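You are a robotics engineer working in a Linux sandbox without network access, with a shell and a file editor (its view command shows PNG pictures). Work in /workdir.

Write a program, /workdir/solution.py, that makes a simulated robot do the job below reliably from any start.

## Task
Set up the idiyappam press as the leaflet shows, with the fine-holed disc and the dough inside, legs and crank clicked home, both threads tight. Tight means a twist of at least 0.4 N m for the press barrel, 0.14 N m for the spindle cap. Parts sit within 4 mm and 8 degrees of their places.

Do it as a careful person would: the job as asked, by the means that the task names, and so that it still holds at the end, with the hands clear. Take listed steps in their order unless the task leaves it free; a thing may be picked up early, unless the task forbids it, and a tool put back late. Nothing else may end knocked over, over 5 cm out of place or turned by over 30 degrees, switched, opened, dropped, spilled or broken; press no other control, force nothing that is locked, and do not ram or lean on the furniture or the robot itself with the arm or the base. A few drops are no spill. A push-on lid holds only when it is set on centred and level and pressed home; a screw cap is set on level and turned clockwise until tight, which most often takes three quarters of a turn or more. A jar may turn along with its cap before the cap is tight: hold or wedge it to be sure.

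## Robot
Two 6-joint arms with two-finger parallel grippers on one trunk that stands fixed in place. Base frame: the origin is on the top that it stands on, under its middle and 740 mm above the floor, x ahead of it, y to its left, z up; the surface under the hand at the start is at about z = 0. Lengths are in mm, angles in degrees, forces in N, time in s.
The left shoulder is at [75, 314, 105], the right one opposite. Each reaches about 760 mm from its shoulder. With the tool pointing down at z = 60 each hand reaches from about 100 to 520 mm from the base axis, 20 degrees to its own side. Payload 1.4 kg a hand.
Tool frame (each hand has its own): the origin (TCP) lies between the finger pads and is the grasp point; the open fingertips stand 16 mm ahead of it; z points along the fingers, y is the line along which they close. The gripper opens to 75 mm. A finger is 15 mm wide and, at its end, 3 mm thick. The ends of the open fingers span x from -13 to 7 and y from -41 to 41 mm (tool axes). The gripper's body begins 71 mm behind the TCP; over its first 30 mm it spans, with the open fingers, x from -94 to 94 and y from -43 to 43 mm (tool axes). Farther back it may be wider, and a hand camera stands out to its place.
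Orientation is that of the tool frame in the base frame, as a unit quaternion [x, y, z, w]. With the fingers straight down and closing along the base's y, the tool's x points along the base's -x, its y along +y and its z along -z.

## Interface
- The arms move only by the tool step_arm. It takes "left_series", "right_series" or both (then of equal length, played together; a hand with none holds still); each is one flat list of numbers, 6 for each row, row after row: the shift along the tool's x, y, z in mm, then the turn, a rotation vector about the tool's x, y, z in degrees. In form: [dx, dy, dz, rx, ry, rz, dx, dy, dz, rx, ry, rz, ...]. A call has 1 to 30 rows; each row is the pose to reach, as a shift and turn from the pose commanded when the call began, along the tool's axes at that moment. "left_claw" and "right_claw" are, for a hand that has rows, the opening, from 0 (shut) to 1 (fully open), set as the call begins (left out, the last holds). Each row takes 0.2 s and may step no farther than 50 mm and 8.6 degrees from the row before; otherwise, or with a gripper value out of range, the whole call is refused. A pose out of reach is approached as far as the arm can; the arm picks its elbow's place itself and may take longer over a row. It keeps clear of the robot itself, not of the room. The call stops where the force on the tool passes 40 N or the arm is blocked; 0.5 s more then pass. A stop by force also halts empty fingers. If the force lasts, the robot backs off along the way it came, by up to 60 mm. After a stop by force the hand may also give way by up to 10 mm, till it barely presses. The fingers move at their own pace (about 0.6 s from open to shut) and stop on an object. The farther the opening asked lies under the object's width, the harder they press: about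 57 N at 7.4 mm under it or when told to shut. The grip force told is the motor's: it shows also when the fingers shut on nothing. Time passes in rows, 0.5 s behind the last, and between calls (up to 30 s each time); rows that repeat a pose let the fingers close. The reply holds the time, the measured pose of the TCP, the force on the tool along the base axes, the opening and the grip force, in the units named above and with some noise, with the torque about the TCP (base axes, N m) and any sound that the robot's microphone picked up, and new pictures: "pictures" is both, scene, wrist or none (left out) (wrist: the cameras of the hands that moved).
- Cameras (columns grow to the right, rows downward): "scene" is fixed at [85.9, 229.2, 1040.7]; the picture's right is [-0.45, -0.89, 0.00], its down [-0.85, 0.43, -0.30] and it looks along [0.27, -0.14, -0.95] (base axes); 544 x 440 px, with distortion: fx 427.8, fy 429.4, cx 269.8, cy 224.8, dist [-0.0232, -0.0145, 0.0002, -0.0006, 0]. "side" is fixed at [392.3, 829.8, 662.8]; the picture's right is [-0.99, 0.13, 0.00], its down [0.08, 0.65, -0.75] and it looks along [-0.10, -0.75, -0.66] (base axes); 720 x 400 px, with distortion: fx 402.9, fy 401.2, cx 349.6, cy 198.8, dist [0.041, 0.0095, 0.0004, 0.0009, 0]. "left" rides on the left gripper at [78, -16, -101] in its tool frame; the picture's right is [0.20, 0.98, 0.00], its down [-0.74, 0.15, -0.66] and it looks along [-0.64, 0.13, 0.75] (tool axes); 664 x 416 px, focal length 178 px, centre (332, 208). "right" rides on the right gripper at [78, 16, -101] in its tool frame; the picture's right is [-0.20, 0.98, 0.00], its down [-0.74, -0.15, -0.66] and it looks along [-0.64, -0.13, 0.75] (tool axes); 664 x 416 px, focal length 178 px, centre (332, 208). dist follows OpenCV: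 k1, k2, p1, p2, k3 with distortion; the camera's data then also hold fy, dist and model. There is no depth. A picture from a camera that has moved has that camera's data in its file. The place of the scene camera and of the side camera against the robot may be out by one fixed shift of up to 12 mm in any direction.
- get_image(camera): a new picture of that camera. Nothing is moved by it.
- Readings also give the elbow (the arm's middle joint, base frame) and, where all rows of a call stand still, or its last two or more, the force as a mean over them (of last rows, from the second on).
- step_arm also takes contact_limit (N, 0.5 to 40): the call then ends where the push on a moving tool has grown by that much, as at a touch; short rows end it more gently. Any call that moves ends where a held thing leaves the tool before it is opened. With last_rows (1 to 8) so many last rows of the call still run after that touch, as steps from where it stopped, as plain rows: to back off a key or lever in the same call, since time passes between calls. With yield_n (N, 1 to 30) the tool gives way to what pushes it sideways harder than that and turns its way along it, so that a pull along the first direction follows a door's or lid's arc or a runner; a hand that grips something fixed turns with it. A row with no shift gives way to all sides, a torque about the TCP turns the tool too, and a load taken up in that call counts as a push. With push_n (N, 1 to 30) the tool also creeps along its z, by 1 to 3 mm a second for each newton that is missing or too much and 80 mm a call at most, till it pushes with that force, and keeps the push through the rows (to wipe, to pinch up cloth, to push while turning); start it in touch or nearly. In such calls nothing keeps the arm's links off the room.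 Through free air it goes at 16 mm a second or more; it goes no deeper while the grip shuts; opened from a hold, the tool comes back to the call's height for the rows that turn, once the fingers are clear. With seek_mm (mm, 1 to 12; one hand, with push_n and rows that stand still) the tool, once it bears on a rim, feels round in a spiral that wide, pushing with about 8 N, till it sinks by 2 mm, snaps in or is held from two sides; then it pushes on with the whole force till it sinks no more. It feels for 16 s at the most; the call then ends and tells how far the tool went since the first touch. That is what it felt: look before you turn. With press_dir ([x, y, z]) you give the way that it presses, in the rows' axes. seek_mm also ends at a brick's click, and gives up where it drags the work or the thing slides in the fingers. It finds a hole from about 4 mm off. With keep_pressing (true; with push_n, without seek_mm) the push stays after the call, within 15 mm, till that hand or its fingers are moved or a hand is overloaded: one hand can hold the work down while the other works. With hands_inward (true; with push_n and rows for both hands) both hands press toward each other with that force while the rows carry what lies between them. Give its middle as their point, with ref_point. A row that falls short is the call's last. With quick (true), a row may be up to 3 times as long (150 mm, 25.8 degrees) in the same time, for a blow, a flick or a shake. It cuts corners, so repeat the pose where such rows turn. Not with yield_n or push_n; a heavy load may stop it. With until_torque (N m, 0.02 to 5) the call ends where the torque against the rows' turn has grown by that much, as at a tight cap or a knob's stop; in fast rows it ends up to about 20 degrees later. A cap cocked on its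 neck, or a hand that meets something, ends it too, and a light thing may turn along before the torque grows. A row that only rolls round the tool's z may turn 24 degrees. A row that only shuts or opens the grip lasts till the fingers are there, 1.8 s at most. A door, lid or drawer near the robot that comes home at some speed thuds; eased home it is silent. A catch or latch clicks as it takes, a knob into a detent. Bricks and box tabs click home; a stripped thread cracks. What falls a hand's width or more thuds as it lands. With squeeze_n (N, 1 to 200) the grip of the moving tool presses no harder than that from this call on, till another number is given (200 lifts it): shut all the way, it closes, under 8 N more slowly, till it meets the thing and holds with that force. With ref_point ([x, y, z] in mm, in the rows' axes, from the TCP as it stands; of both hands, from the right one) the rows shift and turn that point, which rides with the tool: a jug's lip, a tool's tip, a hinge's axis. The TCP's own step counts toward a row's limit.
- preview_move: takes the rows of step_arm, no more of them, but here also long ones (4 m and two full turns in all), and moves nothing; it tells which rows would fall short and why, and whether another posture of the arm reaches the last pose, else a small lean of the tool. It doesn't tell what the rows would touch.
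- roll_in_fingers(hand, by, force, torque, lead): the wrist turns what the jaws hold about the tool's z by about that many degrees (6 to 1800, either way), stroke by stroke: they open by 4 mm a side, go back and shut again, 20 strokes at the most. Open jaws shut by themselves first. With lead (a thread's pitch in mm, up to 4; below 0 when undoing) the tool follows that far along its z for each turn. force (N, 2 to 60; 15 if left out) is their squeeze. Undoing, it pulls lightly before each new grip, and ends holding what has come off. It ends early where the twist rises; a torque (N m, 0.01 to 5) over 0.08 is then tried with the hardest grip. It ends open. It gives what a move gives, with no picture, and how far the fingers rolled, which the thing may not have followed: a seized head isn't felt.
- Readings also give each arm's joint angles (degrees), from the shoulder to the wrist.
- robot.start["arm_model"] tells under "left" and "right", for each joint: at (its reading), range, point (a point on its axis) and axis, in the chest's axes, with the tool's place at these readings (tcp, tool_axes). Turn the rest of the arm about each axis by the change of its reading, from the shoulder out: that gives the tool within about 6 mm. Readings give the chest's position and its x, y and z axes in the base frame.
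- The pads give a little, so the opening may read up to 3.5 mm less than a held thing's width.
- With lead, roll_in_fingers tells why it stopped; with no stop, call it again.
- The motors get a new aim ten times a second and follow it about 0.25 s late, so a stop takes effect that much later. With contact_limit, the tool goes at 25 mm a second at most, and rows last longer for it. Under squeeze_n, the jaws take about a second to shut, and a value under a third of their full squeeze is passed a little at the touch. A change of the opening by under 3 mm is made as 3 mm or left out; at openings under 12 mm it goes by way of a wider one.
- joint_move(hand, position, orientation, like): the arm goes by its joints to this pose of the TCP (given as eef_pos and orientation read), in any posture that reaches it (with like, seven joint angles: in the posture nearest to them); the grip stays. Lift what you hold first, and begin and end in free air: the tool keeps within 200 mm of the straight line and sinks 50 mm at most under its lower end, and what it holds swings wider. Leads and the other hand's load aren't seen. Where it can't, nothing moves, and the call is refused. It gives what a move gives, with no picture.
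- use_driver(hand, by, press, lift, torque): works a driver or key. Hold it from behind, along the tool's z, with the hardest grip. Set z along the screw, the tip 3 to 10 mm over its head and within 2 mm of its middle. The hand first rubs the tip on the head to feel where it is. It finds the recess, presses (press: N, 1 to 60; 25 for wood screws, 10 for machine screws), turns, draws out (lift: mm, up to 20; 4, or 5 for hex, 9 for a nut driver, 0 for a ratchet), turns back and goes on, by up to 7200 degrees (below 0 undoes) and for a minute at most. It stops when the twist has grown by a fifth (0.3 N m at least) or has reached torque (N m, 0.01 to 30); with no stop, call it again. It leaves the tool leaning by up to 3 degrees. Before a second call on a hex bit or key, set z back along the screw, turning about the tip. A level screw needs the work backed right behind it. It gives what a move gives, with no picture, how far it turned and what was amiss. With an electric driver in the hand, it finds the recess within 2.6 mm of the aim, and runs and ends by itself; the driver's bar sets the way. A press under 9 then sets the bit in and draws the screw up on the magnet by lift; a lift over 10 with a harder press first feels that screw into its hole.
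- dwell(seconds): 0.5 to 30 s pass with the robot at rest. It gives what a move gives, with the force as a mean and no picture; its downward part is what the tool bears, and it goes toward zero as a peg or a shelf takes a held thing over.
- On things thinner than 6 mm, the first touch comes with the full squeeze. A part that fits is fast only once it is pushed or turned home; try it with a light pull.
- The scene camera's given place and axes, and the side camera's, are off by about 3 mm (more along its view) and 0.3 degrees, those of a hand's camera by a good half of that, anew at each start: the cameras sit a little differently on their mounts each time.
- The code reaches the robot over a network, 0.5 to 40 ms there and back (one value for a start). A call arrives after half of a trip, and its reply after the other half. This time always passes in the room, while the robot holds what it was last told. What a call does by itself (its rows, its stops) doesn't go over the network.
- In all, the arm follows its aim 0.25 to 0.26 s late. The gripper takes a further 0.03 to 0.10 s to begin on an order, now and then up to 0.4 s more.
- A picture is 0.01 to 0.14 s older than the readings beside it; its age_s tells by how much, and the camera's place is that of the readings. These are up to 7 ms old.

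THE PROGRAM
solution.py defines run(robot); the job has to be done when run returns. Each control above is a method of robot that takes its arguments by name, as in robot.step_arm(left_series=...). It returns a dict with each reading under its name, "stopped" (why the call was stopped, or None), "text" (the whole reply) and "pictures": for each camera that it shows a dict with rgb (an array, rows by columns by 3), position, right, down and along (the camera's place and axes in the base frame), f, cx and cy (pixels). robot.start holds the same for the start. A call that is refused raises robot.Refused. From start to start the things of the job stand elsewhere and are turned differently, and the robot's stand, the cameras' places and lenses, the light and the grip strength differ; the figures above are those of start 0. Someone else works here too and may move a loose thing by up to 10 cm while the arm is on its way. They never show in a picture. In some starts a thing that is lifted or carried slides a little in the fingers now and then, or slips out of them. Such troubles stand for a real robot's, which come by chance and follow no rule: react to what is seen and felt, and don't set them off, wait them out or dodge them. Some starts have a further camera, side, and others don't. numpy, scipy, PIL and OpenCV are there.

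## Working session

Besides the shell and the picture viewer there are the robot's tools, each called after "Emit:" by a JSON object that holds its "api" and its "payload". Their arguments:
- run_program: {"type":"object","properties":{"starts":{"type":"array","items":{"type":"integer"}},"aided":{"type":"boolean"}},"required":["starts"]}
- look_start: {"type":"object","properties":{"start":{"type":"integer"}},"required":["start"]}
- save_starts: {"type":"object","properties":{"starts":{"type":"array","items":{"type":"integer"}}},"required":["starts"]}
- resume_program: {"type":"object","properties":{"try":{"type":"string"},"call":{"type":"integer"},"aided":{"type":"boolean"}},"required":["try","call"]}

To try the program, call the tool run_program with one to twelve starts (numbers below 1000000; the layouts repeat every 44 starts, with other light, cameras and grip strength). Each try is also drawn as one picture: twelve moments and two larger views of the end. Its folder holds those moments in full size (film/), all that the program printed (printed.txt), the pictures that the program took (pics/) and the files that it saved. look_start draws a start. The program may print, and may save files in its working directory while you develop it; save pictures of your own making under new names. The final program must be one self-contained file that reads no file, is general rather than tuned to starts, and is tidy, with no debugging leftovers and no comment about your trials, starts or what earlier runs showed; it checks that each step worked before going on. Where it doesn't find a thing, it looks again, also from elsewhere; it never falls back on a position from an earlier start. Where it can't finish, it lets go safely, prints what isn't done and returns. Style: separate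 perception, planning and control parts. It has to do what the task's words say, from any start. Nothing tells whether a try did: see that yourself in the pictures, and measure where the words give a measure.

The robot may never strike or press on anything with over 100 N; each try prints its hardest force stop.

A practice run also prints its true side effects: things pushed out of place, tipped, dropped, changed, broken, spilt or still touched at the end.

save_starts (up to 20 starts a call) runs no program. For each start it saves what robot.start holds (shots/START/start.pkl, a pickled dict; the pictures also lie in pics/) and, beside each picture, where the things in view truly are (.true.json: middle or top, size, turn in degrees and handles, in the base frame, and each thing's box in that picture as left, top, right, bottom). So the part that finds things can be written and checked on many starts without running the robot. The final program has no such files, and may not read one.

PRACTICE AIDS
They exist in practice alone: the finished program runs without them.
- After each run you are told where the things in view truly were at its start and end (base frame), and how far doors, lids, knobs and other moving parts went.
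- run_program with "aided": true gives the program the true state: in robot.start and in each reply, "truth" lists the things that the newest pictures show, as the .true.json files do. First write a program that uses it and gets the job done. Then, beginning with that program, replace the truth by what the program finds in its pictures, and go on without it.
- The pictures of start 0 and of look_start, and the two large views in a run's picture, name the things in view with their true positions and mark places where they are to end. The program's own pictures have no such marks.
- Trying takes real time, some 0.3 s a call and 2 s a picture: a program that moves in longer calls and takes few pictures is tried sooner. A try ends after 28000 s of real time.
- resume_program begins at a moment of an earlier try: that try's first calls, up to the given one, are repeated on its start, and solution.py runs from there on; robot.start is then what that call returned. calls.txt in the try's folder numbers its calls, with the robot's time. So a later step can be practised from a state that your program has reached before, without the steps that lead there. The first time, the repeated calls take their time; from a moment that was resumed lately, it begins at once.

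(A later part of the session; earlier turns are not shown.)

```bash
cd /workdir && cat src/s80_job.py
```

```text
# ======================================================================================
# The job
# ======================================================================================

ATTEMPTS = 8
HOPS = [polar(radius, angle) for radius, angle in ((0, 0), (0, 0), (1.5, 0), (1.5, 180), (1.5, 90), (1.5, 270))]


class Job:
    """Builds the press step by step, and checks each step."""

    def __init__(self, robot):
        self.body = Body(robot)
        self.arms, self.bench = self.body.arms, None
        self.out = None                    # the arm that is away from its rest
        self.tight = set()
        self.setbacks = collections.Counter()

    # ---- getting about ----

    def space(self, arm):
        if self.bench is None:
            return Space([], 480, 125)
        return Space(self.bench.without(arm.held), self.bench.extent(0)[1, 0])

    def travel(self, arm, tool, gap=None):
        """Takes a hand through free air to a pose; the other one makes way first."""
        if self.out not in (None, arm):
            self.park()
        self.out = arm
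        if arm.adrift:
            arm.anchor()
        arm.trim = np.zeros(6)
        hulls = hand_hulls(max(arm.gap, gap or 0))
        if arm.held:
            hulls += Thing(arm.held.kind, arm.grip).hulls()
        corners = route(arm, self.space(arm), hulls, arm.aim, arm.aim_for(tool))
        arm.follow(corners, 28 if arm.held else 45, rest=2, gap=gap)

    def park(self):
        if self.out:
            self.travel(self.out, rest_pose(self.out))
            self.out = None

    # ---- looking over the table ----

    def look_round(self, arm, board, count):
        views = []
        for tool in survey_poses(arm, self.space(arm), board.place, count):
            self.travel(arm, tool, Arm.OPENING)
            views.append(arm.view())
        self.park()
        return views

    def survey(self):
        """Finds the things, and by them the errors of the cameras and the arms."""
        for arm in self.arms:
            if arm.adrift:
                arm.aim = arm.motors(shifted(arm.tool, 15 * UP))
            self.travel(arm, rest_pose(arm))
            self.out = None
        scene = self.body.scene()
        bench, views = Bench(scene), []
        for arm in self.arms:
            taken = self.look_round(arm, bench.board, 10 + self.setbacks.total())
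            bench.calibrate(arm.rig, taken, scene)
            views += taken
        rigs = [scene.rig] + [arm.rig for arm in self.arms]
        bench.find_trays_again([scene, *views])
        bench.adjust([scene, *views], (4, 3, 2), rigs)
        bench.find_kit(views)
        bench.adjust([scene, *views], (3, 2, 1.5), rigs)
        self.bench = bench

    def look_again(self, count):
        views = [view for arm in self.arms for view in self.look_round(arm, self.bench.board, count)]
        self.bench.take_stock(views, self.body.scene())

    # ---- taking a part ----

    def take(self, grasp, part):
        arm, how = grasp.arm, grasp.how
        lift = lift_of(self.bench, part)
        self.travel(arm, grasp.on(part, lift), how.opening)
        view = arm.view()
        self.bench.sight_part(view, part)
        self.bench.sight_neighbours(view, part)
        for height in (*np.arange(lift, 30, -15)[1:], 22, 10):
            arm.approach(grasp.on(part, height))
        self.bench.sight_part(arm.view(), part)
        arm.approach(grasp.on(part, 5))
        arm.settle(grasp.on(part))
        arm.set_fingers(0, how.squeeze)
        arm.check_grip(part.kind, how.width)
        arm.hold(part, how)
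        arm.rise(lift)
        arm.check_grip(part.kind, how.width)

    def put_down(self, arm, end):
        """Brings the held part over a pose, lowers it till it touches, and lets go."""
        def tool(height):
            return shifted(end, height * UP) @ inverse(arm.grip)

        part, lift = arm.held, lift_of(self.bench, Thing(arm.held.kind, end))
        self.travel(arm, tool(lift))
        part.pose = arm.tool @ arm.grip
        self.bench.sight(arm.view(), self.bench.trays, np.zeros(6), [part])
        for height in (*np.arange(lift - 5, 6, -5), 3, 0, -2):
            arm.approach(tool(height), arm.grip[:3, 3])
            if arm.foot_height() > end[2, 3] + height + 3.5:
                break
        part.pose = end
        arm.let_go(arm.how.parting)
        arm.rise(lift)

    # ---- setting it in ----

    def aim_in(self, arm, yaw, height):
        """The tool's pose that has the held part upright over its goal, its foot at a height."""
        goal = self.bench.goal(arm.held.kind)
        if arm.held.kind == "bracket":
            yaw += wrap(yaw_of(goal) - yaw, 120)
        return upright((*goal[:2, 3], height), yaw) @ inverse(arm.grip)

    def sight_both(self, arm, doubt):
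        """Refits the held part and the press in one picture; a slide is believed if it shows clearly."""
        arm.check_grip(arm.held.kind, arm.how.width)
        view = arm.view()
        masks, view.own_hulls = view.own_hulls, gripper_hulls(arm.gap + 2)
        steady, slid = sight_held(view, arm.held.kind, arm.taken)
        view.own_hulls = masks
        quality, grip = slid if slid[0] > steady[0] + (0.02 if doubt else 0.07) else steady
        if quality < 0.25:
            raise Setback(f"the {arm.held.kind} does not show in the fingers")
        arm.grip, arm.held.pose = grip, view.tool @ grip
        self.bench.sight_press(view, [arm.held])

    def set_in(self, arm, yaw):
        part, how = arm.held, HANDLING[arm.held.kind]
        top, tool = how.entry + ABOVE_ENTRY, functools.partial(self.aim_in, arm, yaw)
        self.body.heard = ""
        self.travel(arm, tool(top))
        for attempt, hop in enumerate(HOPS):
            self.sight_both(arm, attempt % 2)
            for height in (10, 5):
                arm.approach(shifted(tool(how.entry + height), hop), arm.grip[:3, 3])
            self.sight_both(arm, attempt % 2)
            if self.lower(arm, lambda height: shifted(tool(height), hop)):
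                break
            arm.rise(top - arm.foot_height())
        else:
            raise Setback(f"the {part.kind} does not go in")
        if part.kind in CLICKING:
            self.click(arm, tool(how.home), how.push)
        part.pose = arm.tool @ arm.grip
        self.bench.seat(part)
        arm.let_go(how.parting)
        arm.rise(max(top - how.let_go, 25))
        self.bench.confirm(arm.view(), part)

    @staticmethod
    def lower(arm, tool):
        """Lowers the held part into the press, pushing where it catches; tells whether it went in."""
        how = HANDLING[arm.held.kind]
        start = how.entry + 5
        for height in np.linspace(start, how.let_go, 1 + int(np.ceil((start - how.let_go) / 6)))[1:]:
            if arm.foot_height() > height + 1.5 or height == how.let_go:
                arm.approach(tool(height), arm.grip[:3, 3])
            level = arm.foot_height()
            if level > height + 3 and how.push:
                for force in np.arange(3, min(how.push, 12) + 1, 3):
                    arm.press([tool(level - 2)], force, rest=2)
                    if arm.foot_height() < level - 2.5:
                        break
                else:
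                    return level < how.entry - 5
            elif level > height + 6:
                return False
        if how.let_go == how.home or arm.held.kind in THREADS:
            arm.press([tool(how.let_go)], min(how.push, 6), rest=2)
        return arm.foot_height() < how.let_go + (6 if arm.held.kind in CLICKING else 3)

    def click(self, arm, tool, usual):
        """Pushes harder and harder till the held part is heard to snap home."""
        with contextlib.suppress(Stopped):
            for force in (10, *np.arange(usual - 8, usual + 15, 3)):
                if "snap" not in self.body.heard and arm.force[2] < 33:
                    arm.press([tool], force, rest=2)
        if "snap" not in self.body.heard:
            raise Setback(f"the {arm.held.kind} does not click home")

    def look_inside(self, kind):
        """Looks whether a part that is nowhere else has fallen into its place in the press."""
        how, part = HANDLING[kind], Thing(kind, self.bench.goal(kind))
        above = Thing(kind, shifted(part.pose, (how.entry + ABOVE_ENTRY - how.home) * UP))
        grasp = plan_regrip(self.arms, self.bench, above, 0.0)
        self.travel(grasp.arm, grasp.tool(above.place), Arm.OPENING)
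        view = grasp.arm.view()
        self.bench.sight_press(view)
        return self.bench.find_inside(view, kind)

    def fit_part(self, kind):
        parts = [thing for thing in self.bench.loose if thing.kind == kind]
        if self.bench.missing(kind) and (kind == "leg" or not parts) and self.look_inside(kind):
            return
        if not parts:
            raise Setback(f"the {kind} is not to be found")
        part = min(parts, key=lambda thing: (not self.bench.on_board(thing), thing.place[0]))
        if part.fallen:
            self.right(part)
            return
        grasp, turn = plan_transfer(self.arms, self.bench, part, self.bench.goal(kind))
        self.take(grasp, part)
        self.set_in(grasp.arm, yaw_of(part.pose) + turn)

    def right(self, part):
        """Takes up a fallen part; unless it can go straight in, it is put down to be taken anew."""
        grasp, end = plan_righting(self.arms, self.bench, part)
        self.take(grasp, part)
        if self.bench.on_board(end):
            self.set_in(grasp.arm, yaw_of(end.pose))
        else:
            self.put_down(grasp.arm, end.pose)
            raise Setback(f"the {part.kind} had fallen over")

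    # ---- screwing ----

    def screw(self, kind):
        """Turns a part clockwise, stroke by stroke, till the twist tells that it is tight."""
        part, how, thread = self.bench.fitted(kind)[0], HANDLING[kind], THREADS[kind]
        grasp = plan_regrip(self.arms, self.bench, part, thread["push"], STROKE)
        arm = grasp.arm
        self.travel(arm, grasp.tool(part.place + 25 * UP), how.opening)
        self.bench.sight_press(arm.view())
        arm.approach(grasp.tool(part.place + 12 * UP))
        turned, free, twist, firm = 0.0, [0.12], 0.0, 0
        while turned < 1700:
            for height in (4, 1, 0):
                arm.approach(grasp.tool(part.place + height * UP))
            arm.set_fingers(0)
            arm.check_grip(kind, how.width)
            angle, start = 0.0, heading_of(arm.tool)
            while angle < STROKE + 10 * (twist > 0.13) and firm < 3:
                step = 2.0 if twist > 0.13 else 8.0 if turned + angle > 850 else 24.0
                push = thread["push"] if twist > 0.13 else 4.5
                foot = np.r_[part.place[:2], apply(arm.tool, TIP)[2] - how.height]
                arm.press([grasp.tool(foot, -a) for a in np.arange(angle + step, angle, -8)[::-1]], push, 24.0, rest=2)
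                angle += step
                twist = arm.torque[2] - np.median(free)
                firm += 3 if twist > 1.2 * thread["twist"] else twist > thread["twist"]
                if twist < 0.13:
                    free.append(arm.torque[2])
            centre = apply(arm.tool, TIP)
            arm.let_go(how.opening)
            made = wrap(start - heading_of(arm.tool))
            turned += made
            part.pose = upright((*part.place[:2], max(how.let_go - turned / 180, how.home)), yaw_of(part.pose) - made)
            if firm >= 3:
                break
            arm.go([grasp.tool(part.place + 6 * UP, -a) for a in np.linspace(angle, 0, 7)])
        else:
            raise Setback(f"the {kind} does not get tight")
        self.tight.add(kind)
        arm.rise(25)
        view, yaw = arm.view(), yaw_of(part.pose)
        self.bench.find_press([view], centre, range(0, -30, -4))
        self.bench.sight_press(view)
        part.pose = upright(part.place, yaw)
        self.bench.sight_part(view, part)

    # ---- the order of things ----

    def remaining(self):
        """The steps that are still to do, each as its name and its action."""
        if self.bench is None:
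            yield "look over the table", self.survey
        for kind in HOSTS:
            names = [f"set in leg {number}" for number in (1, 2, 3)] if kind == "leg" else [f"set in the {kind}"]
            for name in names[len(self.bench.fitted(kind)) if self.bench else 0:]:
                yield name, functools.partial(self.fit_part, kind)
            if kind in THREADS and kind not in self.tight:
                yield f"screw the {kind} tight", functools.partial(self.screw, kind)

    def withdraw(self):
        """Puts back what the working hand still holds, and takes the hand out of the way."""
        arm = self.out
        if arm and arm.held and arm.held in self.bench.loose and arm.gap > 0.4:
            arm.held.pose = arm.tool @ arm.grip
            arm.rise(lift_of(self.bench, arm.held))
            self.put_down(arm, arm.source)
        elif arm:
            arm.held = None
            if arm.shut:
                arm.let_go(arm.gap + 15)
            arm.rise(HOVER)
        self.park()

    def work(self):
        upset = False
        while step := next(self.remaining(), None):
            name, action = step
            try:
                if upset:
                    self.withdraw()
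                    if self.bench:
                        self.look_again(5 + self.setbacks[name] % 4)
                else:
                    action()
                upset = False
            except Setback as setback:
                print(f"Setback ({name}): {setback}")
                upset = True
                self.setbacks[name] += 1
                if self.setbacks[name] == ATTEMPTS:
                    return
        self.park()


def run(robot):
    job = Job(robot)
    try:
        job.work()
    except Exception as error:
        print(f"Broken off: {error!r}")
    for _ in range(3):
        with contextlib.suppress(Setback):
            job.withdraw()
    undone = [name for name, _ in job.remaining()]
    print("Not done: " + ", ".join(undone) if undone else "The press is set up.")
```

```bash
cd /workdir && cat src/s70_control.py dev/wrap.py dev/drop.py
```

```text
# ======================================================================================
# Control
# ======================================================================================

class Stopped(Setback):
    """A move was refused, or ended before its last row."""


class Arm:
    """One arm: the aim given to its motors, their readings, and the true pose of its tool."""

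    OPENING = 75.0
    STIFFNESS = np.radians([80.0, 80.0, 80.0, 10.0, 10.0, 10.0])    # N m for each degree of lag
    FRICTION = np.array([0.24, 0.31, 0.43, 0.34, 0.3, 0.25])        # degrees of lag lost to friction
    LOADED = np.array([0.0, 0.05, 0.0, 0.0, 0.0, 0.0])              # and more for each N m borne

    def __init__(self, body, name):
        self.body, self.name = body, name
        self.sign = 1 if name == "right" else -1
        self.kinematics = Kinematics((60, -300 * self.sign, 105))
        start = body.robot.start
        self.read(start)
        self.aim = self.joints.copy()
        self.rig = Rig(inverse(self.kinematics.tool(self.joints)) @ camera_pose(start["pictures"][name]),
                       self.kinematics)
        self.held, self.grip = None, None  # the part in the fingers, and its pose in the tool's frame
        self.taken = None                  # that pose as it was at first
        self.how, self.source = None, None    # its handling, and the pose that it was taken from
        self.adrift = True                 # whether the robot's aim may differ from the one kept here
        self.shut, self.squeeze = False, 200.0
        self.trim = np.zeros(6)            # joint errors that the last picture showed
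        self.learnt = np.zeros((2, 6))     # further lag met in each way of each joint

    @property
    def load(self):
        return HANDLING[self.held.kind].mass if self.held else 0.0

    def read(self, reply):
        """Takes in a reply; the joint angles are sharpened by the reading of the tool's pose."""
        def value(key):
            return np.array(reply[f"{self.name}_{key}"], float)

        angles = value("joint angles")[[0, 1, 3, 4, 5, 6]] - (0, 0, 90, 0, 90, 0)
        angles *= (self.sign, 1, 1, 1, self.sign, self.sign)
        tool = self.kinematics.tool(angles)
        miss = np.r_[value("eef_pos") - tool[:3, 3],
                     rotvec(Rotation.from_quat(value("orientation")).as_matrix() @ tool[:3, :3].T)]
        weight = np.repeat([0.4, 0.8], 3)
        rows = self.kinematics.jacobian(angles, tool[:3, 3]) * weight[:, None]
        self.joints = angles + np.linalg.solve(rows.T @ rows + np.eye(6), rows.T @ (miss * weight))
        self.gap, self.force, self.torque = float(value("finger_gap")), value("contact_force"), value("torque")

    def drag(self):
        """The way in which each motor pulls its link, from -1 to 1."""
        return np.tanh((self.aim - self.joints - self.lead(self.joints)) / 0.1)

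    def links(self):
        """Joint angles as the links stand, before the rig's constant errors."""
        return self.joints + self.rig.bend(self.joints, self.drag(), self.load)

    @property
    def tool(self):
        return self.rig.chain(self.links() + self.trim)[2]

    def foot_height(self):
        """How high the foot of the held part is."""
        return (self.tool @ self.grip)[2, 3]

    def motors(self, tool):
        """Motor angles that bring the tool to a true pose."""
        q = self.kinematics.joints(inverse(self.rig.foot()) @ tool) - self.rig.errors[:6] - self.trim
        return q - self.rig.bend(q, 0.0, self.load)

    def rows(self, aims):
        back = inverse(self.kinematics.tool(self.aim))
        steps = [back @ self.kinematics.tool(q) for q in aims]
        return [float(x) for step in steps for x in (*step[:3, 3], *rotvec(step))]

    def play(self, aims, gap=None, **options):
        """Sends the motors through a list of aims."""
        if gap is not None:
            self.shut = gap == 0
            options[f"{self.name}_claw"] = float(np.clip(gap / self.OPENING, 0, 1))
        aims = np.clip(aims, self.kinematics.LOW + 0.5, self.kinematics.HIGH - 0.5)
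        for first in range(0, len(aims), 30):
            part = aims[first:first + 30]
            options[f"{self.name}_series"] = self.rows(part)
            reply = self.body.call("step_arm", **options)
            self.aim = part[-1]
            if "left the tool" in (reply["stopped"] or ""):
                self.held = None
            if reply["stopped"] or "out of reach" in reply["text"]:
                self.aim, self.adrift = self.joints.copy(), True
                raise Stopped(reply["stopped"] or "a pose was out of reach")

    def set_fingers(self, gap, squeeze=200.0):
        options = {"squeeze_n": squeeze} if squeeze != self.squeeze else {}
        self.squeeze = squeeze
        self.play([self.aim] * (9 if squeeze < 60 else 5), gap, **options)

    def anchor(self):
        """In free air, makes the robot's aim and the one kept here the same."""
        tool = self.kinematics.tool(self.aim)
        self.body.call("joint_move", hand=self.name, position=tool[:3, 3].tolist(),
                       orientation=Rotation.from_matrix(tool[:3, :3]).as_quat().tolist())
        self.adrift = False

    def between(self, start, end, speed):
        """Aims from one to another, straight in the joints, no farther apart than speed (mm)."""
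        tools = [self.kinematics.tool(start + (end - start) * share) for share in np.linspace(0, 1, 9)]
        steps = [inverse(a) @ b for a, b in zip(tools, tools[1:])]
        count = 8 * max(max(norm(step[:3, 3]) / speed, norm(rotvec(step)) / min(speed / 4, 7.5))
                        for step in steps)
        count = max(int(np.ceil(count)), 1)
        return [start + (end - start) * (i + 1) / count for i in range(count)]

    def follow(self, corners, speed=35.0, rest=1, **options):
        """Moves through a list of motor angles."""
        aims = [self.aim]
        for corner in corners:
            aims += self.between(aims[-1], corner, speed)
        self.play(aims[1:] + aims[-1:] * rest, **options)

    def lead(self, q, point=(0, 0, 0), force=(0, 0, 0), torque=(0, 0, 0)):
        """By how much the aim must lead the motors to bear the load and to exert a wrench."""
        points, axes, tool = self.rig.chain(q)
        weight = self.kinematics.gravity(q, self.load) - self.kinematics.gravity(q)
        push = np.cross(axes, apply(tool, point) - points) @ force / 1000
        return (push + axes @ torque - weight) / self.STIFFNESS

    def aim_for(self, tool, *wrench):
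        q = self.motors(tool)
        return q + self.lead(q, *wrench)

    def go(self, tools, speed=35.0, **options):
        """Moves through a list of true poses."""
        self.follow([self.aim_for(tool) for tool in tools], speed, **options)

    def approach(self, tool, point=TIP, speed=10.0, **options):
        """A short move to a true pose that allows for friction; a point of the tool is exact.

        The wrist joints jerk when they start, so small errors of theirs are left to the arm.
        """
        change = self.motors(tool) - self.motors(self.tool)
        spot = apply(self.kinematics.tool(self.joints), point)
        jacobian = self.kinematics.jacobian(self.joints, spot)[:3]
        left = change[3:] * (abs(change[3:]) < 0.6)
        change += np.r_[np.linalg.solve(jacobian[:, :3], jacobian[:, 3:] @ left), -left]
        moving = np.r_[norm(jacobian.T[:3]) * abs(change[:3]) > 0.3, change[3:] != 0]
        way = np.sign(change)
        goal = self.joints + change + self.rig.PLAY * (way - self.drag())
        side = (way > 0).astype(int), np.arange(6)
        friction = self.FRICTION + self.LOADED * abs(self.kinematics.gravity(goal, self.load))
        aim = goal + self.lead(goal) + way * friction + self.learnt[side]
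        self.follow([np.where(moving, aim, self.aim)], speed, **options)
        if abs(goal - self.joints)[moving].max(initial=0) < 1.0:
            self.learnt[side] = (self.learnt[side] + 0.3 * moving * (goal - self.joints)).clip(-0.5, 0.5)

    def settle(self, tool, point=TIP, within=1.5):
        """Approaches a pose, and again as long as a point of the tool misses it."""
        for _ in range(4):
            self.approach(tool, point)
            if norm(apply(self.tool, point) - apply(tool, point)) < within:
                return

    def press(self, tools, force, speed=12.0, **options):
        """Moves through true poses with a lead that presses down at the tip."""
        self.follow([self.aim_for(tool, TIP, -force * UP) for tool in tools], speed, **options)

    def rise(self, height):
        """Lifts the hand straight up, leaning it further where it would not reach otherwise."""
        tools, tool = [], self.tool
        for lift in np.linspace(0, height, 2 + int(height / 15))[1:]:
            point = apply(tool, TIP) + lift * UP
            tilt = least_tilt(self, [(point, heading_of(tool))], tilt_of(tool), 1.0)
            if tilt is not None:
                lean = polar(tilt_of(tool) - tilt, heading_of(tool) + 90)
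                tools.append(turn_about(point, lean) @ shifted(tool, lift * UP))
        self.go(tools, 15.0)

    def check_grip(self, kind, width):
        if abs(self.gap - width) > min(5.0, 0.8 * width):
            raise Setback(f"the fingers do not hold the {kind}")

    def hold(self, part, how):
        """Notes how a part sits between the fingers that have shut on it, and lined it up."""
        if not part.shape.period and not part.fallen:
            part.pose = part.pose @ upright((0, 0, 0), heading_of(self.tool) - yaw_of(part.pose))
        grip = inverse(self.tool) @ part.pose
        if not how.offset:
            centre, axis = apply(grip, how.height * UP), grip[:3, 2]
            grip = turn_about(centre, np.degrees(np.cross(axis, axis * (1, 0, 1)))) @ grip
            grip[1, 3] -= centre[1]
        self.held, self.how, self.grip, self.taken, self.source = part, how, grip, grip, part.pose

    def let_go(self, gap):
        self.press([self.tool], 0.0)
        self.held = None
        self.set_fingers(gap, self.squeeze)

    def view(self):
        """A new picture of the hand's camera; fitting it goes on to correct the arm's trim."""
        view = View(self.body.picture(self.name), self.rig, self.links(), gripper_hulls(self.gap, grown=2))
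        view.jitter = self.trim = self.trim.copy()
        view.update()
        return view


class Body:
    """The robot: both arms, the scene camera and the microphone."""

    def __init__(self, robot):
        self.robot, self.heard = robot, ""
        self.arms = [Arm(self, name) for name in ("left", "right")]
        self.scene_rig = Rig(camera_pose(robot.start["pictures"]["scene"]))

    def call(self, control, **arguments):
        try:
            reply = getattr(self.robot, control)(**arguments)
        except self.robot.Refused as refusal:
            raise Stopped(f"the robot refused a move: {refusal}") from None
        for arm in self.arms:
            arm.read(reply)
        self.heard += str(reply.get("heard") or "")
        return reply

    def picture(self, camera):
        return self.robot.get_image(camera=camera)["pictures"][camera]

    def scene(self):
        return View(self.picture("scene"), self.scene_rig)
# ---------------- development wrapper (never part of the final file) ----------------
import os, pickle, time, traceback, sys, json
np.set_printoptions(precision=1, suppress=True, linewidth=220)
NAMES={'round press board':'board','noodle dish':'dish','three-cornered bracket':'bracket','rice dough roll':'dough','brass piston':'piston','press leg':'leg','press barrel':'barrel','spindle cap':'cap','press crank':'crank','dark tray':'tray','fine-holed disc':'disc','slotted disc':'disc','star-holed disc':'disc'}
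class D: n=0;truth=[];job=None;depth=0;clock=0;views=0;rec=None
def say(*a):
    with open('out.txt','a') as f: print(f'{D.n:4d}','  '*D.depth,*[round(float(x),2) if isinstance(x,(float,np.floating)) else x for x in a],file=f)
def true_place(t):
    k=NAMES[t['name']];P=upright([*t['centre'][:2],t['foot_top_z'][0]],t['yaw'])
    return (P@pose([{'barrel':-21.5,'crank':-27}.get(k,0),-15.5*(k=='bracket'),0]))[:3,3]
def vs(th):
    c=[t for t in D.truth if NAMES.get(t['name'])==th.kind]
    if not c: return f'{th.kind}@{th.place}'
    t=min(c,key=lambda t:norm(true_place(t)-th.place))
    return f"{th.kind}@{th.place} err{th.place-true_place(t)} yaw{wrap(yaw_of(th.pose)-t['yaw'],th.shape.period or 1e-3):.1f} tilt {lean_of(th.pose):.1f}/{t.get('tilt')}"
class Proxy:
    def __init__(s,robot): s._r=robot;s.start=robot.start;s.Refused=robot.Refused
    def __getattr__(s,name):
        def f(**kw):
            D.n+=1
            try: r=getattr(s._r,name)(**kw)
            except s.Refused as e: say('REFUSED',name,e);raise
            if r.get('truth') and name=='get_image': D.truth=r['truth']
            D.clock=r.get('clock',D.clock)
            ex=[l for l in r['text'].split('\n') if not l.startswith(('left_','right_','chest','clock')) and 'joints allow' not in l]
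            if name!='get_image' and ex: say('>',ex)
            pickle.dump((D.n,name,kw,{k:v for k,v in r.items() if k not in('pictures','text')}),D.rec);D.rec.flush()
            return r
        return f
def hook(cls,name,before=None,after=None,nest=False):
    g=getattr(cls,name) if cls else globals()[name]
    def f(*a,**k):
        if before: before(*a,**k)
        D.depth+=nest
        try: r=g(*a,**k)
        finally: D.depth-=nest
        if after: after(r,*a,**k)
        return r
    setattr(cls,name,f) if cls else globals().__setitem__(name,f)
def snap(f,extra=None):
    j=D.job;r=j.body.robot;j.body.robot=None
    pickle.dump((D.n,j,extra),open(f,'wb'));j.body.robot=r
def saved_view(v,arm):
    j=D.job;os.makedirs('views',exist_ok=True)
    things=[(t.kind,t.pose) for t in j.bench.things] if j.bench else []
    pickle.dump(dict(n=D.n,arm=arm.name,links=arm.links(),trim=arm.trim,gap=arm.gap,mount=arm.rig.mount,errors=arm.rig.errors,tints=arm.rig.table_tints,things=things,press=[t in j.bench.press for t in j.bench.things] if j.bench else [],held=(j.bench.things.index(arm.held),arm.taken) if arm.held else None,truth=D.truth,f=v.focal,c=v.centre,dist=v.dist),open(f'views/{D.n}.pkl','wb'))
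hook(Arm,'view',after=saved_view)
hook(Arm,'approach',after=lambda r,a,T,p=TIP,*x,**k:say('approach z',apply(T,p)[2],'miss',apply(a.tool,p)-apply(T,p),rotvec(a.tool[:3,:3]@T[:3,:3].T),'F',a.force,'gap',a.gap))
hook(Arm,'press',after=lambda r,a,T,F,*x,**k:say('press',F,'hd',heading_of(T[-1]),'lag',wrap(heading_of(a.tool)-heading_of(T[-1])),'miss',apply(a.tool,TIP)-apply(T[-1],TIP),'z',(a.tool@a.grip)[2,3] if a.held else apply(a.tool,TIP)[2],'F',a.force,'M',a.torque[2],'gap',a.gap))
hook(Arm,'set_fingers',after=lambda r,a,g,*x,**k:say('fingers',g,'->',a.gap))
hook(Job,'travel',after=lambda r,j,a,T,*x,**k:say('travel',a.name,apply(T,TIP),round(heading_of(T)),round(tilt_of(T)),'gap',a.gap))
hook(Bench,'sight',after=lambda r,b,v,S,*x:say('sight_press' if S[0].kind=='board' else 'sight_part',r,vs(S[0]),*(('|',vs(S[-1])) if len(S)>1 else ()),'trim',v.jitter*10))
hook(Bench,'sight_fitted',after=lambda r,b,v,p,*x:say('sight_fitted',r,vs(p),'off',p.place-b.seat_of(p)[:3,3]))
hook(None,'sight_held',after=lambda r,v,k,g:say('sight_held',*[x for q,h in r for x in (q,(v.tool@h-v.tool@g)[:3,3],rotvec(v.tool@h@inverse(v.tool@g)))]))
def slide(r,j,a,*x):
    t=[t for t in D.truth if NAMES.get(t['name'])==a.held.kind];b=[t for t in D.truth if t['name']=='round press board']
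    if not t or not b: return
    t=min(t,key=lambda t:norm(true_place(t)-a.held.place));off=j.bench.board.place-true_place(b[0]);P=a.tool@a.taken
    mid=np.array((0,0,47*(a.held.kind=='leg')));e=rot([0,0,heading_of(a.tool)]).T@(true_place(t)+off+mid-apply(P,mid))
    G=a.tool@a.grip;say('TRUE-taken',e,'tilt',t['tilt'],lean_of(P),'TRUE-grip',rot([0,0,heading_of(a.tool)]).T@(true_place(t)+off+mid-apply(G,mid)),lean_of(G))
    if norm(e)>(7 if a.held.kind=='dish' else 4.5): print('SLID?',D.n,a.held.kind,e,t['tilt'])
hook(Job,'sight_both',after=slide)
hook(Job,'survey',after=lambda r,j:[say('found',vs(t)) for t in j.bench.things]+[say(a.name,a.rig.errors) for a in j.arms]+[say('cpu',time.process_time())])
def begin(j,kind):
    n=len(j.bench.press)-1+len(j.tight);say('=== STEP',n,kind,'clock',D.clock,'cpu',time.process_time())
    if not os.path.exists(f'step{n}.pkl'): snap(f'step{n}.pkl')
hook(Job,'fit_part',before=begin);hook(Job,'screw',before=begin)
hook(Job,'put_down',before=lambda j,a,e:say('PUT DOWN',e[:3,3],lean_of(e)))
def stock(j,c):
    D.before={id(t):t for t in j.bench.things};say('LOOK AGAIN',c)
def stocked(r,j,c):
    say('stock cpu',time.process_time(),'missing',{k:j.bench.missing(k) for k in KIT if j.bench.missing(k)})
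    for t in j.bench.things:
        if id(t) not in D.before or t.kind=='board': say('NEW',vs(t))
    for t in D.truth:
        if t.get('tilt',0)>5 and t['name'] in NAMES: say('TIPPED',t['name'],t['centre'],t['tilt'],t['foot_top_z']);print('TIPPED',D.n,t['name'],t['centre'],t['tilt'])
hook(Job,'look_again',before=stock,after=stocked)
hook(Bench,'take_stock',before=lambda b,V,S:pickle.dump((b,V,D.truth,S),open(f'stock{D.n}.pkl','wb')))
_init=Setback.__init__
def _setback(s,*a): Exception.__init__(s,*a);say('!!! SETBACK',*a)
Setback.__init__=_setback
_work=Job.work
def work(j):
    try: _work(j);say('END clock',D.clock,'cpu',time.process_time())
    except Exception: say(traceback.format_exc());snap('fail.pkl');raise
Job.work=work
_run,_Job=run,Job
def run(robot):
    D.rec=open('rec.pkl','wb');p=Proxy(robot)
    sys.modules['__main__'].__dict__.update({k:v for k,v in globals().items() if isinstance(v,type)})
    import types;m=types.ModuleType(Job.__module__);m.__dict__.update(globals());sys.modules[Job.__module__]=m
    init=Job.__init__
    def new(j,r):
        D.job=j
        if os.path.exists('/workdir/dev/resume.json') and 'scene' not in robot.start.get('pictures',{}):
            d,first=json.load(open('/workdir/dev/resume.json'))
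            D.n,old,_=pickle.load(open(f'/workdir/runs/{d}/step{first}.pkl','rb'));j.__dict__.update(old.__dict__);j.body.robot=r
        else: init(j,r)
    Job.__init__=new
    try: _run(p)
    finally: Job.__init__=init
# ---------------- practice only: drops parts on purpose to exercise the recovery ----------------
_set_in=Job.set_in
def set_in(j,arm,heading):
    if not hasattr(D,'drops'):
        D.rng=np.random.default_rng(int(abs(j.bench.board.place[1])*1000)%100000)
        D.drops=set(D.rng.choice(DROP_KINDS,DROP_COUNT,replace=False))
    kind=arm.held.kind
    if kind in D.drops:
        D.drops.remove(kind);how=HANDLING[kind]
        tool=j.aim_in(arm,heading,how.entry+ABOVE_ENTRY)
        corners=route(arm,j.space(arm),hand_hulls(arm.gap)+Thing(kind,arm.grip).hulls(),arm.aim,arm.aim_for(tool))
        aims=[arm.aim]
        for c in corners: aims+=arm.between(aims[-1],c,28)
        k=0 if D.rng.random()<DROP_EARLY else int(D.rng.uniform(.1,.85)*len(aims))
        if k: arm.play(aims[1:k+1])
        at=(arm.tool@arm.grip)[:3,3];say('DROP',kind,at);print('DROP',D.n,kind,at)
        arm.held=None
        arm.play((aims[k+1:k+4] if k else [])+[aims[min(k+3,len(aims)-1)] if k else arm.aim]*4,min(arm.gap+12,75))
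        raise Stopped('dropped on purpose')
    return _set_in(j,arm,heading)
Job.set_in=set_in
DROP_KINDS=['leg','leg','dish','bracket','disc','barrel','dough','piston','cap','crank'];DROP_COUNT=2;DROP_EARLY=.3
```

```bash
cd /workdir && cat src/s60_plan.py
```

```text
# ======================================================================================
# Planning: reach, free space and routes
# ======================================================================================

def tool_at(point, heading, tilt):
    """The pose of the tool that has its tip at a point."""
    turn = tool_turn(heading, tilt)
    return pose(point - turn @ TIP, turn)


def radial(arm, point):
    return bearing(point - arm.kinematics.base)


def margin(arm, tool):
    return arm.kinematics.margin(arm.motors(tool))


def least_tilt(arm, spots, start=0.0, spare=3.0):
    """The least tilt at which the tip reaches all these points with their headings, or None."""
    for tilt in np.arange(start, 66, 2.0):
        if all(margin(arm, tool_at(point, heading, tilt)) > spare for point, heading in spots):
            return tilt
    return None


def column(centre, radius, height):
    return np.array([polar(radius, angle, z) + (*centre, 0)
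                     for angle in range(0, 360, 15) for z in np.arange(0, height, 20)])


ROBOT_BODY = np.vstack([column((60, 300), 66, 180), column((60, -300), 66, 180),
                        column((-30, 0), 60, 500)])


class Space:
    """What stands in the way of a hand: things, the robot's body, the table, the leaflet behind."""

    BACK_SLOPE = 0.6

    def __init__(self, things, back, floor=0.0):
        self.points = np.vstack([ROBOT_BODY] + [thing.skin() for thing in things])
        self.back, self.floor = back, floor

    def plus(self, thing):
        space = Space([], self.back, self.floor)
        space.points = np.vstack([self.points, thing.skin()])
        return space

    def clearance(self, tool, hulls, above=-np.inf):
        """Least distance of hulls on the tool from what is in the way above a height."""
        points = self.points[(norm(self.points - tool[:3, 3]) < 230) & (self.points[:, 2] > above)]
        least = 100.0
        for hull, frame in hulls:
            frame = tool @ frame
            x, _, z = apply(frame, hull.corners).T
            least = min(least, (self.back + self.BACK_SLOPE * z - x).min())
            if self.floor > above:
                least = min(least, z.min() - self.floor)
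            near = points[norm(points - apply(frame, hull.centre)) < hull.radius + least]
            if len(near):
                least = min(least, hull.distance(apply(inverse(frame), near)).min())
        return least


def hand_hulls(gap):
    return gripper_hulls(gap) + [(CAMERA_STALK, np.eye(4))]


def raised(arm, q, height, back):
    """Motor angles with the tip at a height at the least, and drawn back toward the arm's foot."""
    tool = arm.rig.chain(q)[2]
    point = apply(tool, TIP)
    point[2] = max(point[2], height)
    point -= polar(back, radial(arm, point))
    tilt = least_tilt(arm, [(point, heading_of(tool))], tilt_of(tool), 1.0)
    return None if tilt is None else arm.motors(tool_at(point, heading_of(tool), tilt))


def route(arm, space, hulls, start, end):
    """Corners of a short way through the joints that keeps clear, the more so the farther out."""
    def tool(q):
        return arm.rig.chain(q)[2]

    ends = [(tool(q)[:3, 3], space.clearance(tool(q), hulls)) for q in (start, end)]

    def lack(corners):
        worst = 0.0
        for a, b in zip(corners, corners[1:]):
            for share in np.linspace(0, 1, 2 + int(abs(b - a).max() / 2.5))[1:]:
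                here = tool(a + (b - a) * share)
                need = min(32.0, *(room + 0.25 * norm(here[:3, 3] - at) for at, room in ends))
                worst = max(worst, need - space.clearance(here, hulls))
                if worst > best[0]:
                    return worst
        return worst

    ways = [[start, end]]
    for height, back in itertools.product(range(100, 380, 40), (0, 110)):
        first, last = raised(arm, start, height, 0), raised(arm, end, height, back)
        ways += [[start, *vias, end] for vias in ([first], [last], [first, last])
                 if all(via is not None for via in vias)]
    best = np.inf, None
    for corners in sorted(ways, key=lambda way: norm(np.diff(way, axis=0)).sum()):
        best = min(best, (lack(corners), corners), key=lambda entry: entry[0])
        if best[0] < 2.0:
            break
    return best[1][1:]


CLOSEST_REACH = 210.0      # from an arm's foot, at which its hand works freely


def rest_pose(arm):
    return arm.rig.chain(np.array([-78.0 * arm.sign, -10, -3, 81, 0, 0]))[2]


def survey_poses(arm, space, board, count=10):
    """Poses from which a hand sees the board and the trays, with its joints as varied as can be."""
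    options = []
    for x, y, swing, (z, lean) in itertools.product((-60, 0, 60), range(-330, 331, 55), (-50, 0, 50),
                                                    ((165, 0), (230, 0), (165, 28))):
        target = np.array([board[0] + x, board[1] + y, z])
        heading = radial(arm, target) + swing
        point = target - polar(0.45 * z + 2 * lean, heading)
        if norm((point - arm.kinematics.base)[:2]) > CLOSEST_REACH and abs(heading) < 85:
            tilt = least_tilt(arm, [(point, heading)], lean, 5.0)
            tool = tool_at(point, heading, tilt or 0.0)
            if (tilt is not None and tilt < 31 and arm.motors(tool)[2] > -52
                    and space.clearance(tool, hand_hulls(75)) > 28):
                options.append(tool)
    angles = np.array([arm.motors(tool) for tool in options]) * (1, 1, 0.7, 2, 1.5, 0.5)
    chosen = [min(range(len(options)), key=lambda i: norm(options[i][:2, 3] - board[:2] + (70, 0)))]
    while len(chosen) < count:
        chosen.append(norm(angles[:, None] - angles[chosen]).min(1).argmax())
    return [options[i] for i in sorted(chosen, key=lambda i: arm.sign * angles[i, 0])]


HOVER = 45.0               # over a part before it is taken
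ABOVE_ENTRY = 15.0         # over the press before a part goes in
STROKE = 96.0              # of the hand as it screws


@dataclass(frozen=True)
class Grasp:
    """Which arm takes a part, and how."""

    arm: object
    how: Handling
    heading: float
    tilt: float
    side: int = 1
    raised: float = 0.0        # of the tip, to keep the fingers off the table

    def tool(self, foot, turned=0.0):
        """The tool's pose when the part's foot is at a place and the part is turned by an angle."""
        how, heading = self.how, self.heading + turned
        point = foot + polar(self.side * how.offset, heading + 90, how.height)
        return (turn_about(point, polar(-self.side * how.flare, heading))
                @ tool_at(point, heading, self.tilt))

    def on(self, part, rise=0.0):
        """The tool's pose at a height over its grip on a part, however that leans."""
        height = self.how.height
        return self.tool(apply(part.pose, height * UP) + (self.raised + rise - height) * UP)


def effort(arm, space, tool, gap, rise, push=0.0):
    """How awkward it is to come down by a height to a pose and to push there; inf if impossible."""
    low, high = arm.motors(tool), arm.motors(shifted(tool, rise * UP))
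    lead = arm.lead(low, TIP, -push * UP)
    spare = min(arm.kinematics.margin(q) for q in (low, high, low + lead))
    if spare < 2.5 or min(apply(tool, hull.corners)[:, 2].min() for hull in (*PALM, CAMERA_STALK)) < 12:
        return np.inf
    fingertips = apply(tool, TIP)[2] - TIP_DEPTH
    room = min(space.clearance(shifted(tool, height * UP), hand_hulls(gap), fingertips + 1)
               for height in np.linspace(0, rise, 3))
    if room < 2:
        return np.inf
    return (2 * max(0, 12 - room) + 0.08 * abs(low[5]) + 0.4 * max(0, -40 - low[2])
            + max(0, 6 - spare) + 2 * max(0, abs(lead).max() - 15))


def headings(arm, place):
    return radial(arm, place) + np.arange(-90, 91, 15)


def obstacles(bench, part):
    """What the hand must miss as it takes a part: all else, and the crank's own knob."""
    space = Space(bench.without(part), bench.extent(0)[1, 0])
    return space.plus(part) if part.kind == "crank" else space


def lift_of(bench, part):
    """How far a part has to be lifted straight up to be free."""
    return max(HOVER, bench.on_board(part) * (HANDLING[part.kind].entry + ABOVE_ENTRY - part.place[2]))


def plan_transfer(arms, bench, part, goal):
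    """The best grasp for taking a part to a goal, and the angle that it is turned by on the way."""
    how, space, lift = HANDLING[part.kind], obstacles(bench, part), lift_of(bench, part)
    foot = goal[:3, 3] * (1, 1, 0) + how.let_go * UP
    rise, period = how.entry + ABOVE_ENTRY - how.let_go, part.shape.period
    best = np.inf, None, None
    for tilt, arm, side in itertools.product(range(4, 60, 3), arms, (1, -1)[:1 + bool(how.offset)]):
        if tilt >= best[0]:
            break

        @functools.cache
        def placing(heading):
            tool = Grasp(arm, how, heading, tilt, side).tool(foot)
            return effort(arm, space, tool, how.parting, rise, how.push)

        for heading in headings(arm, part.place):
            grasp = Grasp(arm, how, heading, tilt, side)
            cost = tilt + effort(arm, space, grasp.on(part), how.opening, lift)
            if cost >= best[0]:
                continue
            ends = []
            if period:
                turn = yaw_of(goal) - yaw_of(part.pose)
                ends += [(wrap(heading + turn + k), 0) for k in np.arange(0, 360, period)]
            if part.kind != "bracket":
                ends += [(end, 10 * bool(period)) for end in headings(arm, foot)]
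            for end, penalty in ends:
                if cost + penalty + placing(end) < best[0]:
                    best = cost + penalty + placing(end), grasp, wrap(end - heading)
    if best[1] is None:
        raise Setback(f"no arm can bring the {part.kind} to its place")
    return best[1:]


def plan_regrip(arms, bench, part, push, stroke=0.0):
    """The best grasp for pushing a part of the press, or for turning it by a stroke."""
    how, space = HANDLING[part.kind], obstacles(bench, part)
    best = np.inf, None
    for tilt, arm in itertools.product(range(4, 60, 3), arms):
        if tilt >= best[0]:
            break
        for heading in headings(arm, part.place) + stroke / 2:
            grasp = Grasp(arm, how, heading, tilt)
            cost = tilt + max(effort(arm, space, grasp.tool(part.place, turned), how.opening, rise, push)
                              for turned, rise in ((0, 25), (-stroke / 2, 0), (-stroke - 12, 0)))
            best = min(best, (cost, grasp), key=lambda entry: entry[0])
    if best[1] is None:
        raise Setback(f"no arm can get hold of the {part.kind}")
    return best[1]


def fallen_grasps(arms, space, part, leans, heights):
    """Grasps of a fallen part with the fingers leaning toward its foot, the easiest first."""
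    space, options = space.plus(part), []
    lowest_tip = part.skin()[:, 2].min() + TIP_DEPTH + 2.5
    for arm, lean, height, way in itertools.product(arms, leans, heights, (1, -1)):
        how = replace(HANDLING[part.kind], height=height, **FALLS[part.kind].grip)
        heading = bearing(-way * part.pose[:3, 2])
        side = np.sign(part.pose[:3, 0] @ polar(1, heading + 90))
        shortfall = max(lowest_tip - apply(part.pose, height * UP)[2], 0)
        grasp = Grasp(arm, how, heading, way * lean, side, shortfall)
        cost = effort(arm, space, grasp.on(part), how.opening, HOVER)
        options.append((cost + 0.5 * abs(lean - leans[0]), grasp))
    return [grasp for cost, grasp in sorted(options, key=lambda entry: entry[0]) if cost < np.inf]


def set_downs(arms, bench, space, part, lean):
    """Poses with a lean in which a part may be left; a leg stands only in its hole."""
    if part.kind == "leg" and lean == 0:
        return [bench.goal("leg") @ turn for turn in yaws(360, 20)]
    roll = Rotation.from_matrix(part.pose[:3, :3]).as_euler("ZYZ", degrees=True)[2]
    spots = [spot for spot in bench.bare_spots()
             if all(norm((spot - arm.kinematics.base)[:2]) > CLOSEST_REACH for arm in arms)]
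    poses = [shifted(resting(part.kind, yaw, lean, roll), spot)
             for yaw in range(0, 360, 20) for spot in spots]
    return [end for end in poses if space.clearance(end, Thing(part.kind, np.eye(4)).hulls(), 0.5) > 22]


def plan_righting(arms, bench, part):
    """A grasp for a fallen part, and a pose to bring it to: standing, or else lying handier."""
    fall, space = FALLS[part.kind], Space(bench.without(part), bench.extent(0)[1, 0])
    steep = range(42, 26, -3), fall.heights[:1]
    anyhow = sorted(range(-42, 43, 6), key=abs), fall.heights
    for grips, lean in ((steep, fall.rights_itself), (anyhow, fall.lean)):
        ends = [Thing(part.kind, end) for end in set_downs(arms, bench, space, part, lean)]
        for grasp in fallen_grasps(arms, space, part, *grips)[:8]:
            hold, how = inverse(part.pose) @ grasp.on(part), grasp.how
            costs = [effort(grasp.arm, space.plus(end), end.pose @ hold, how.parting, HOVER,
                            how.push * bench.on_board(end)) for end in ends]
            for cost, end in sorted(zip(costs, ends), key=lambda entry: entry[0]):
                if cost < np.inf and (grips is steep or len(fallen_grasps(arms, space, end, *steep)) > 3):
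                    return grasp, end
    raise Setback(f"no arm can stand the {part.kind} up")
```

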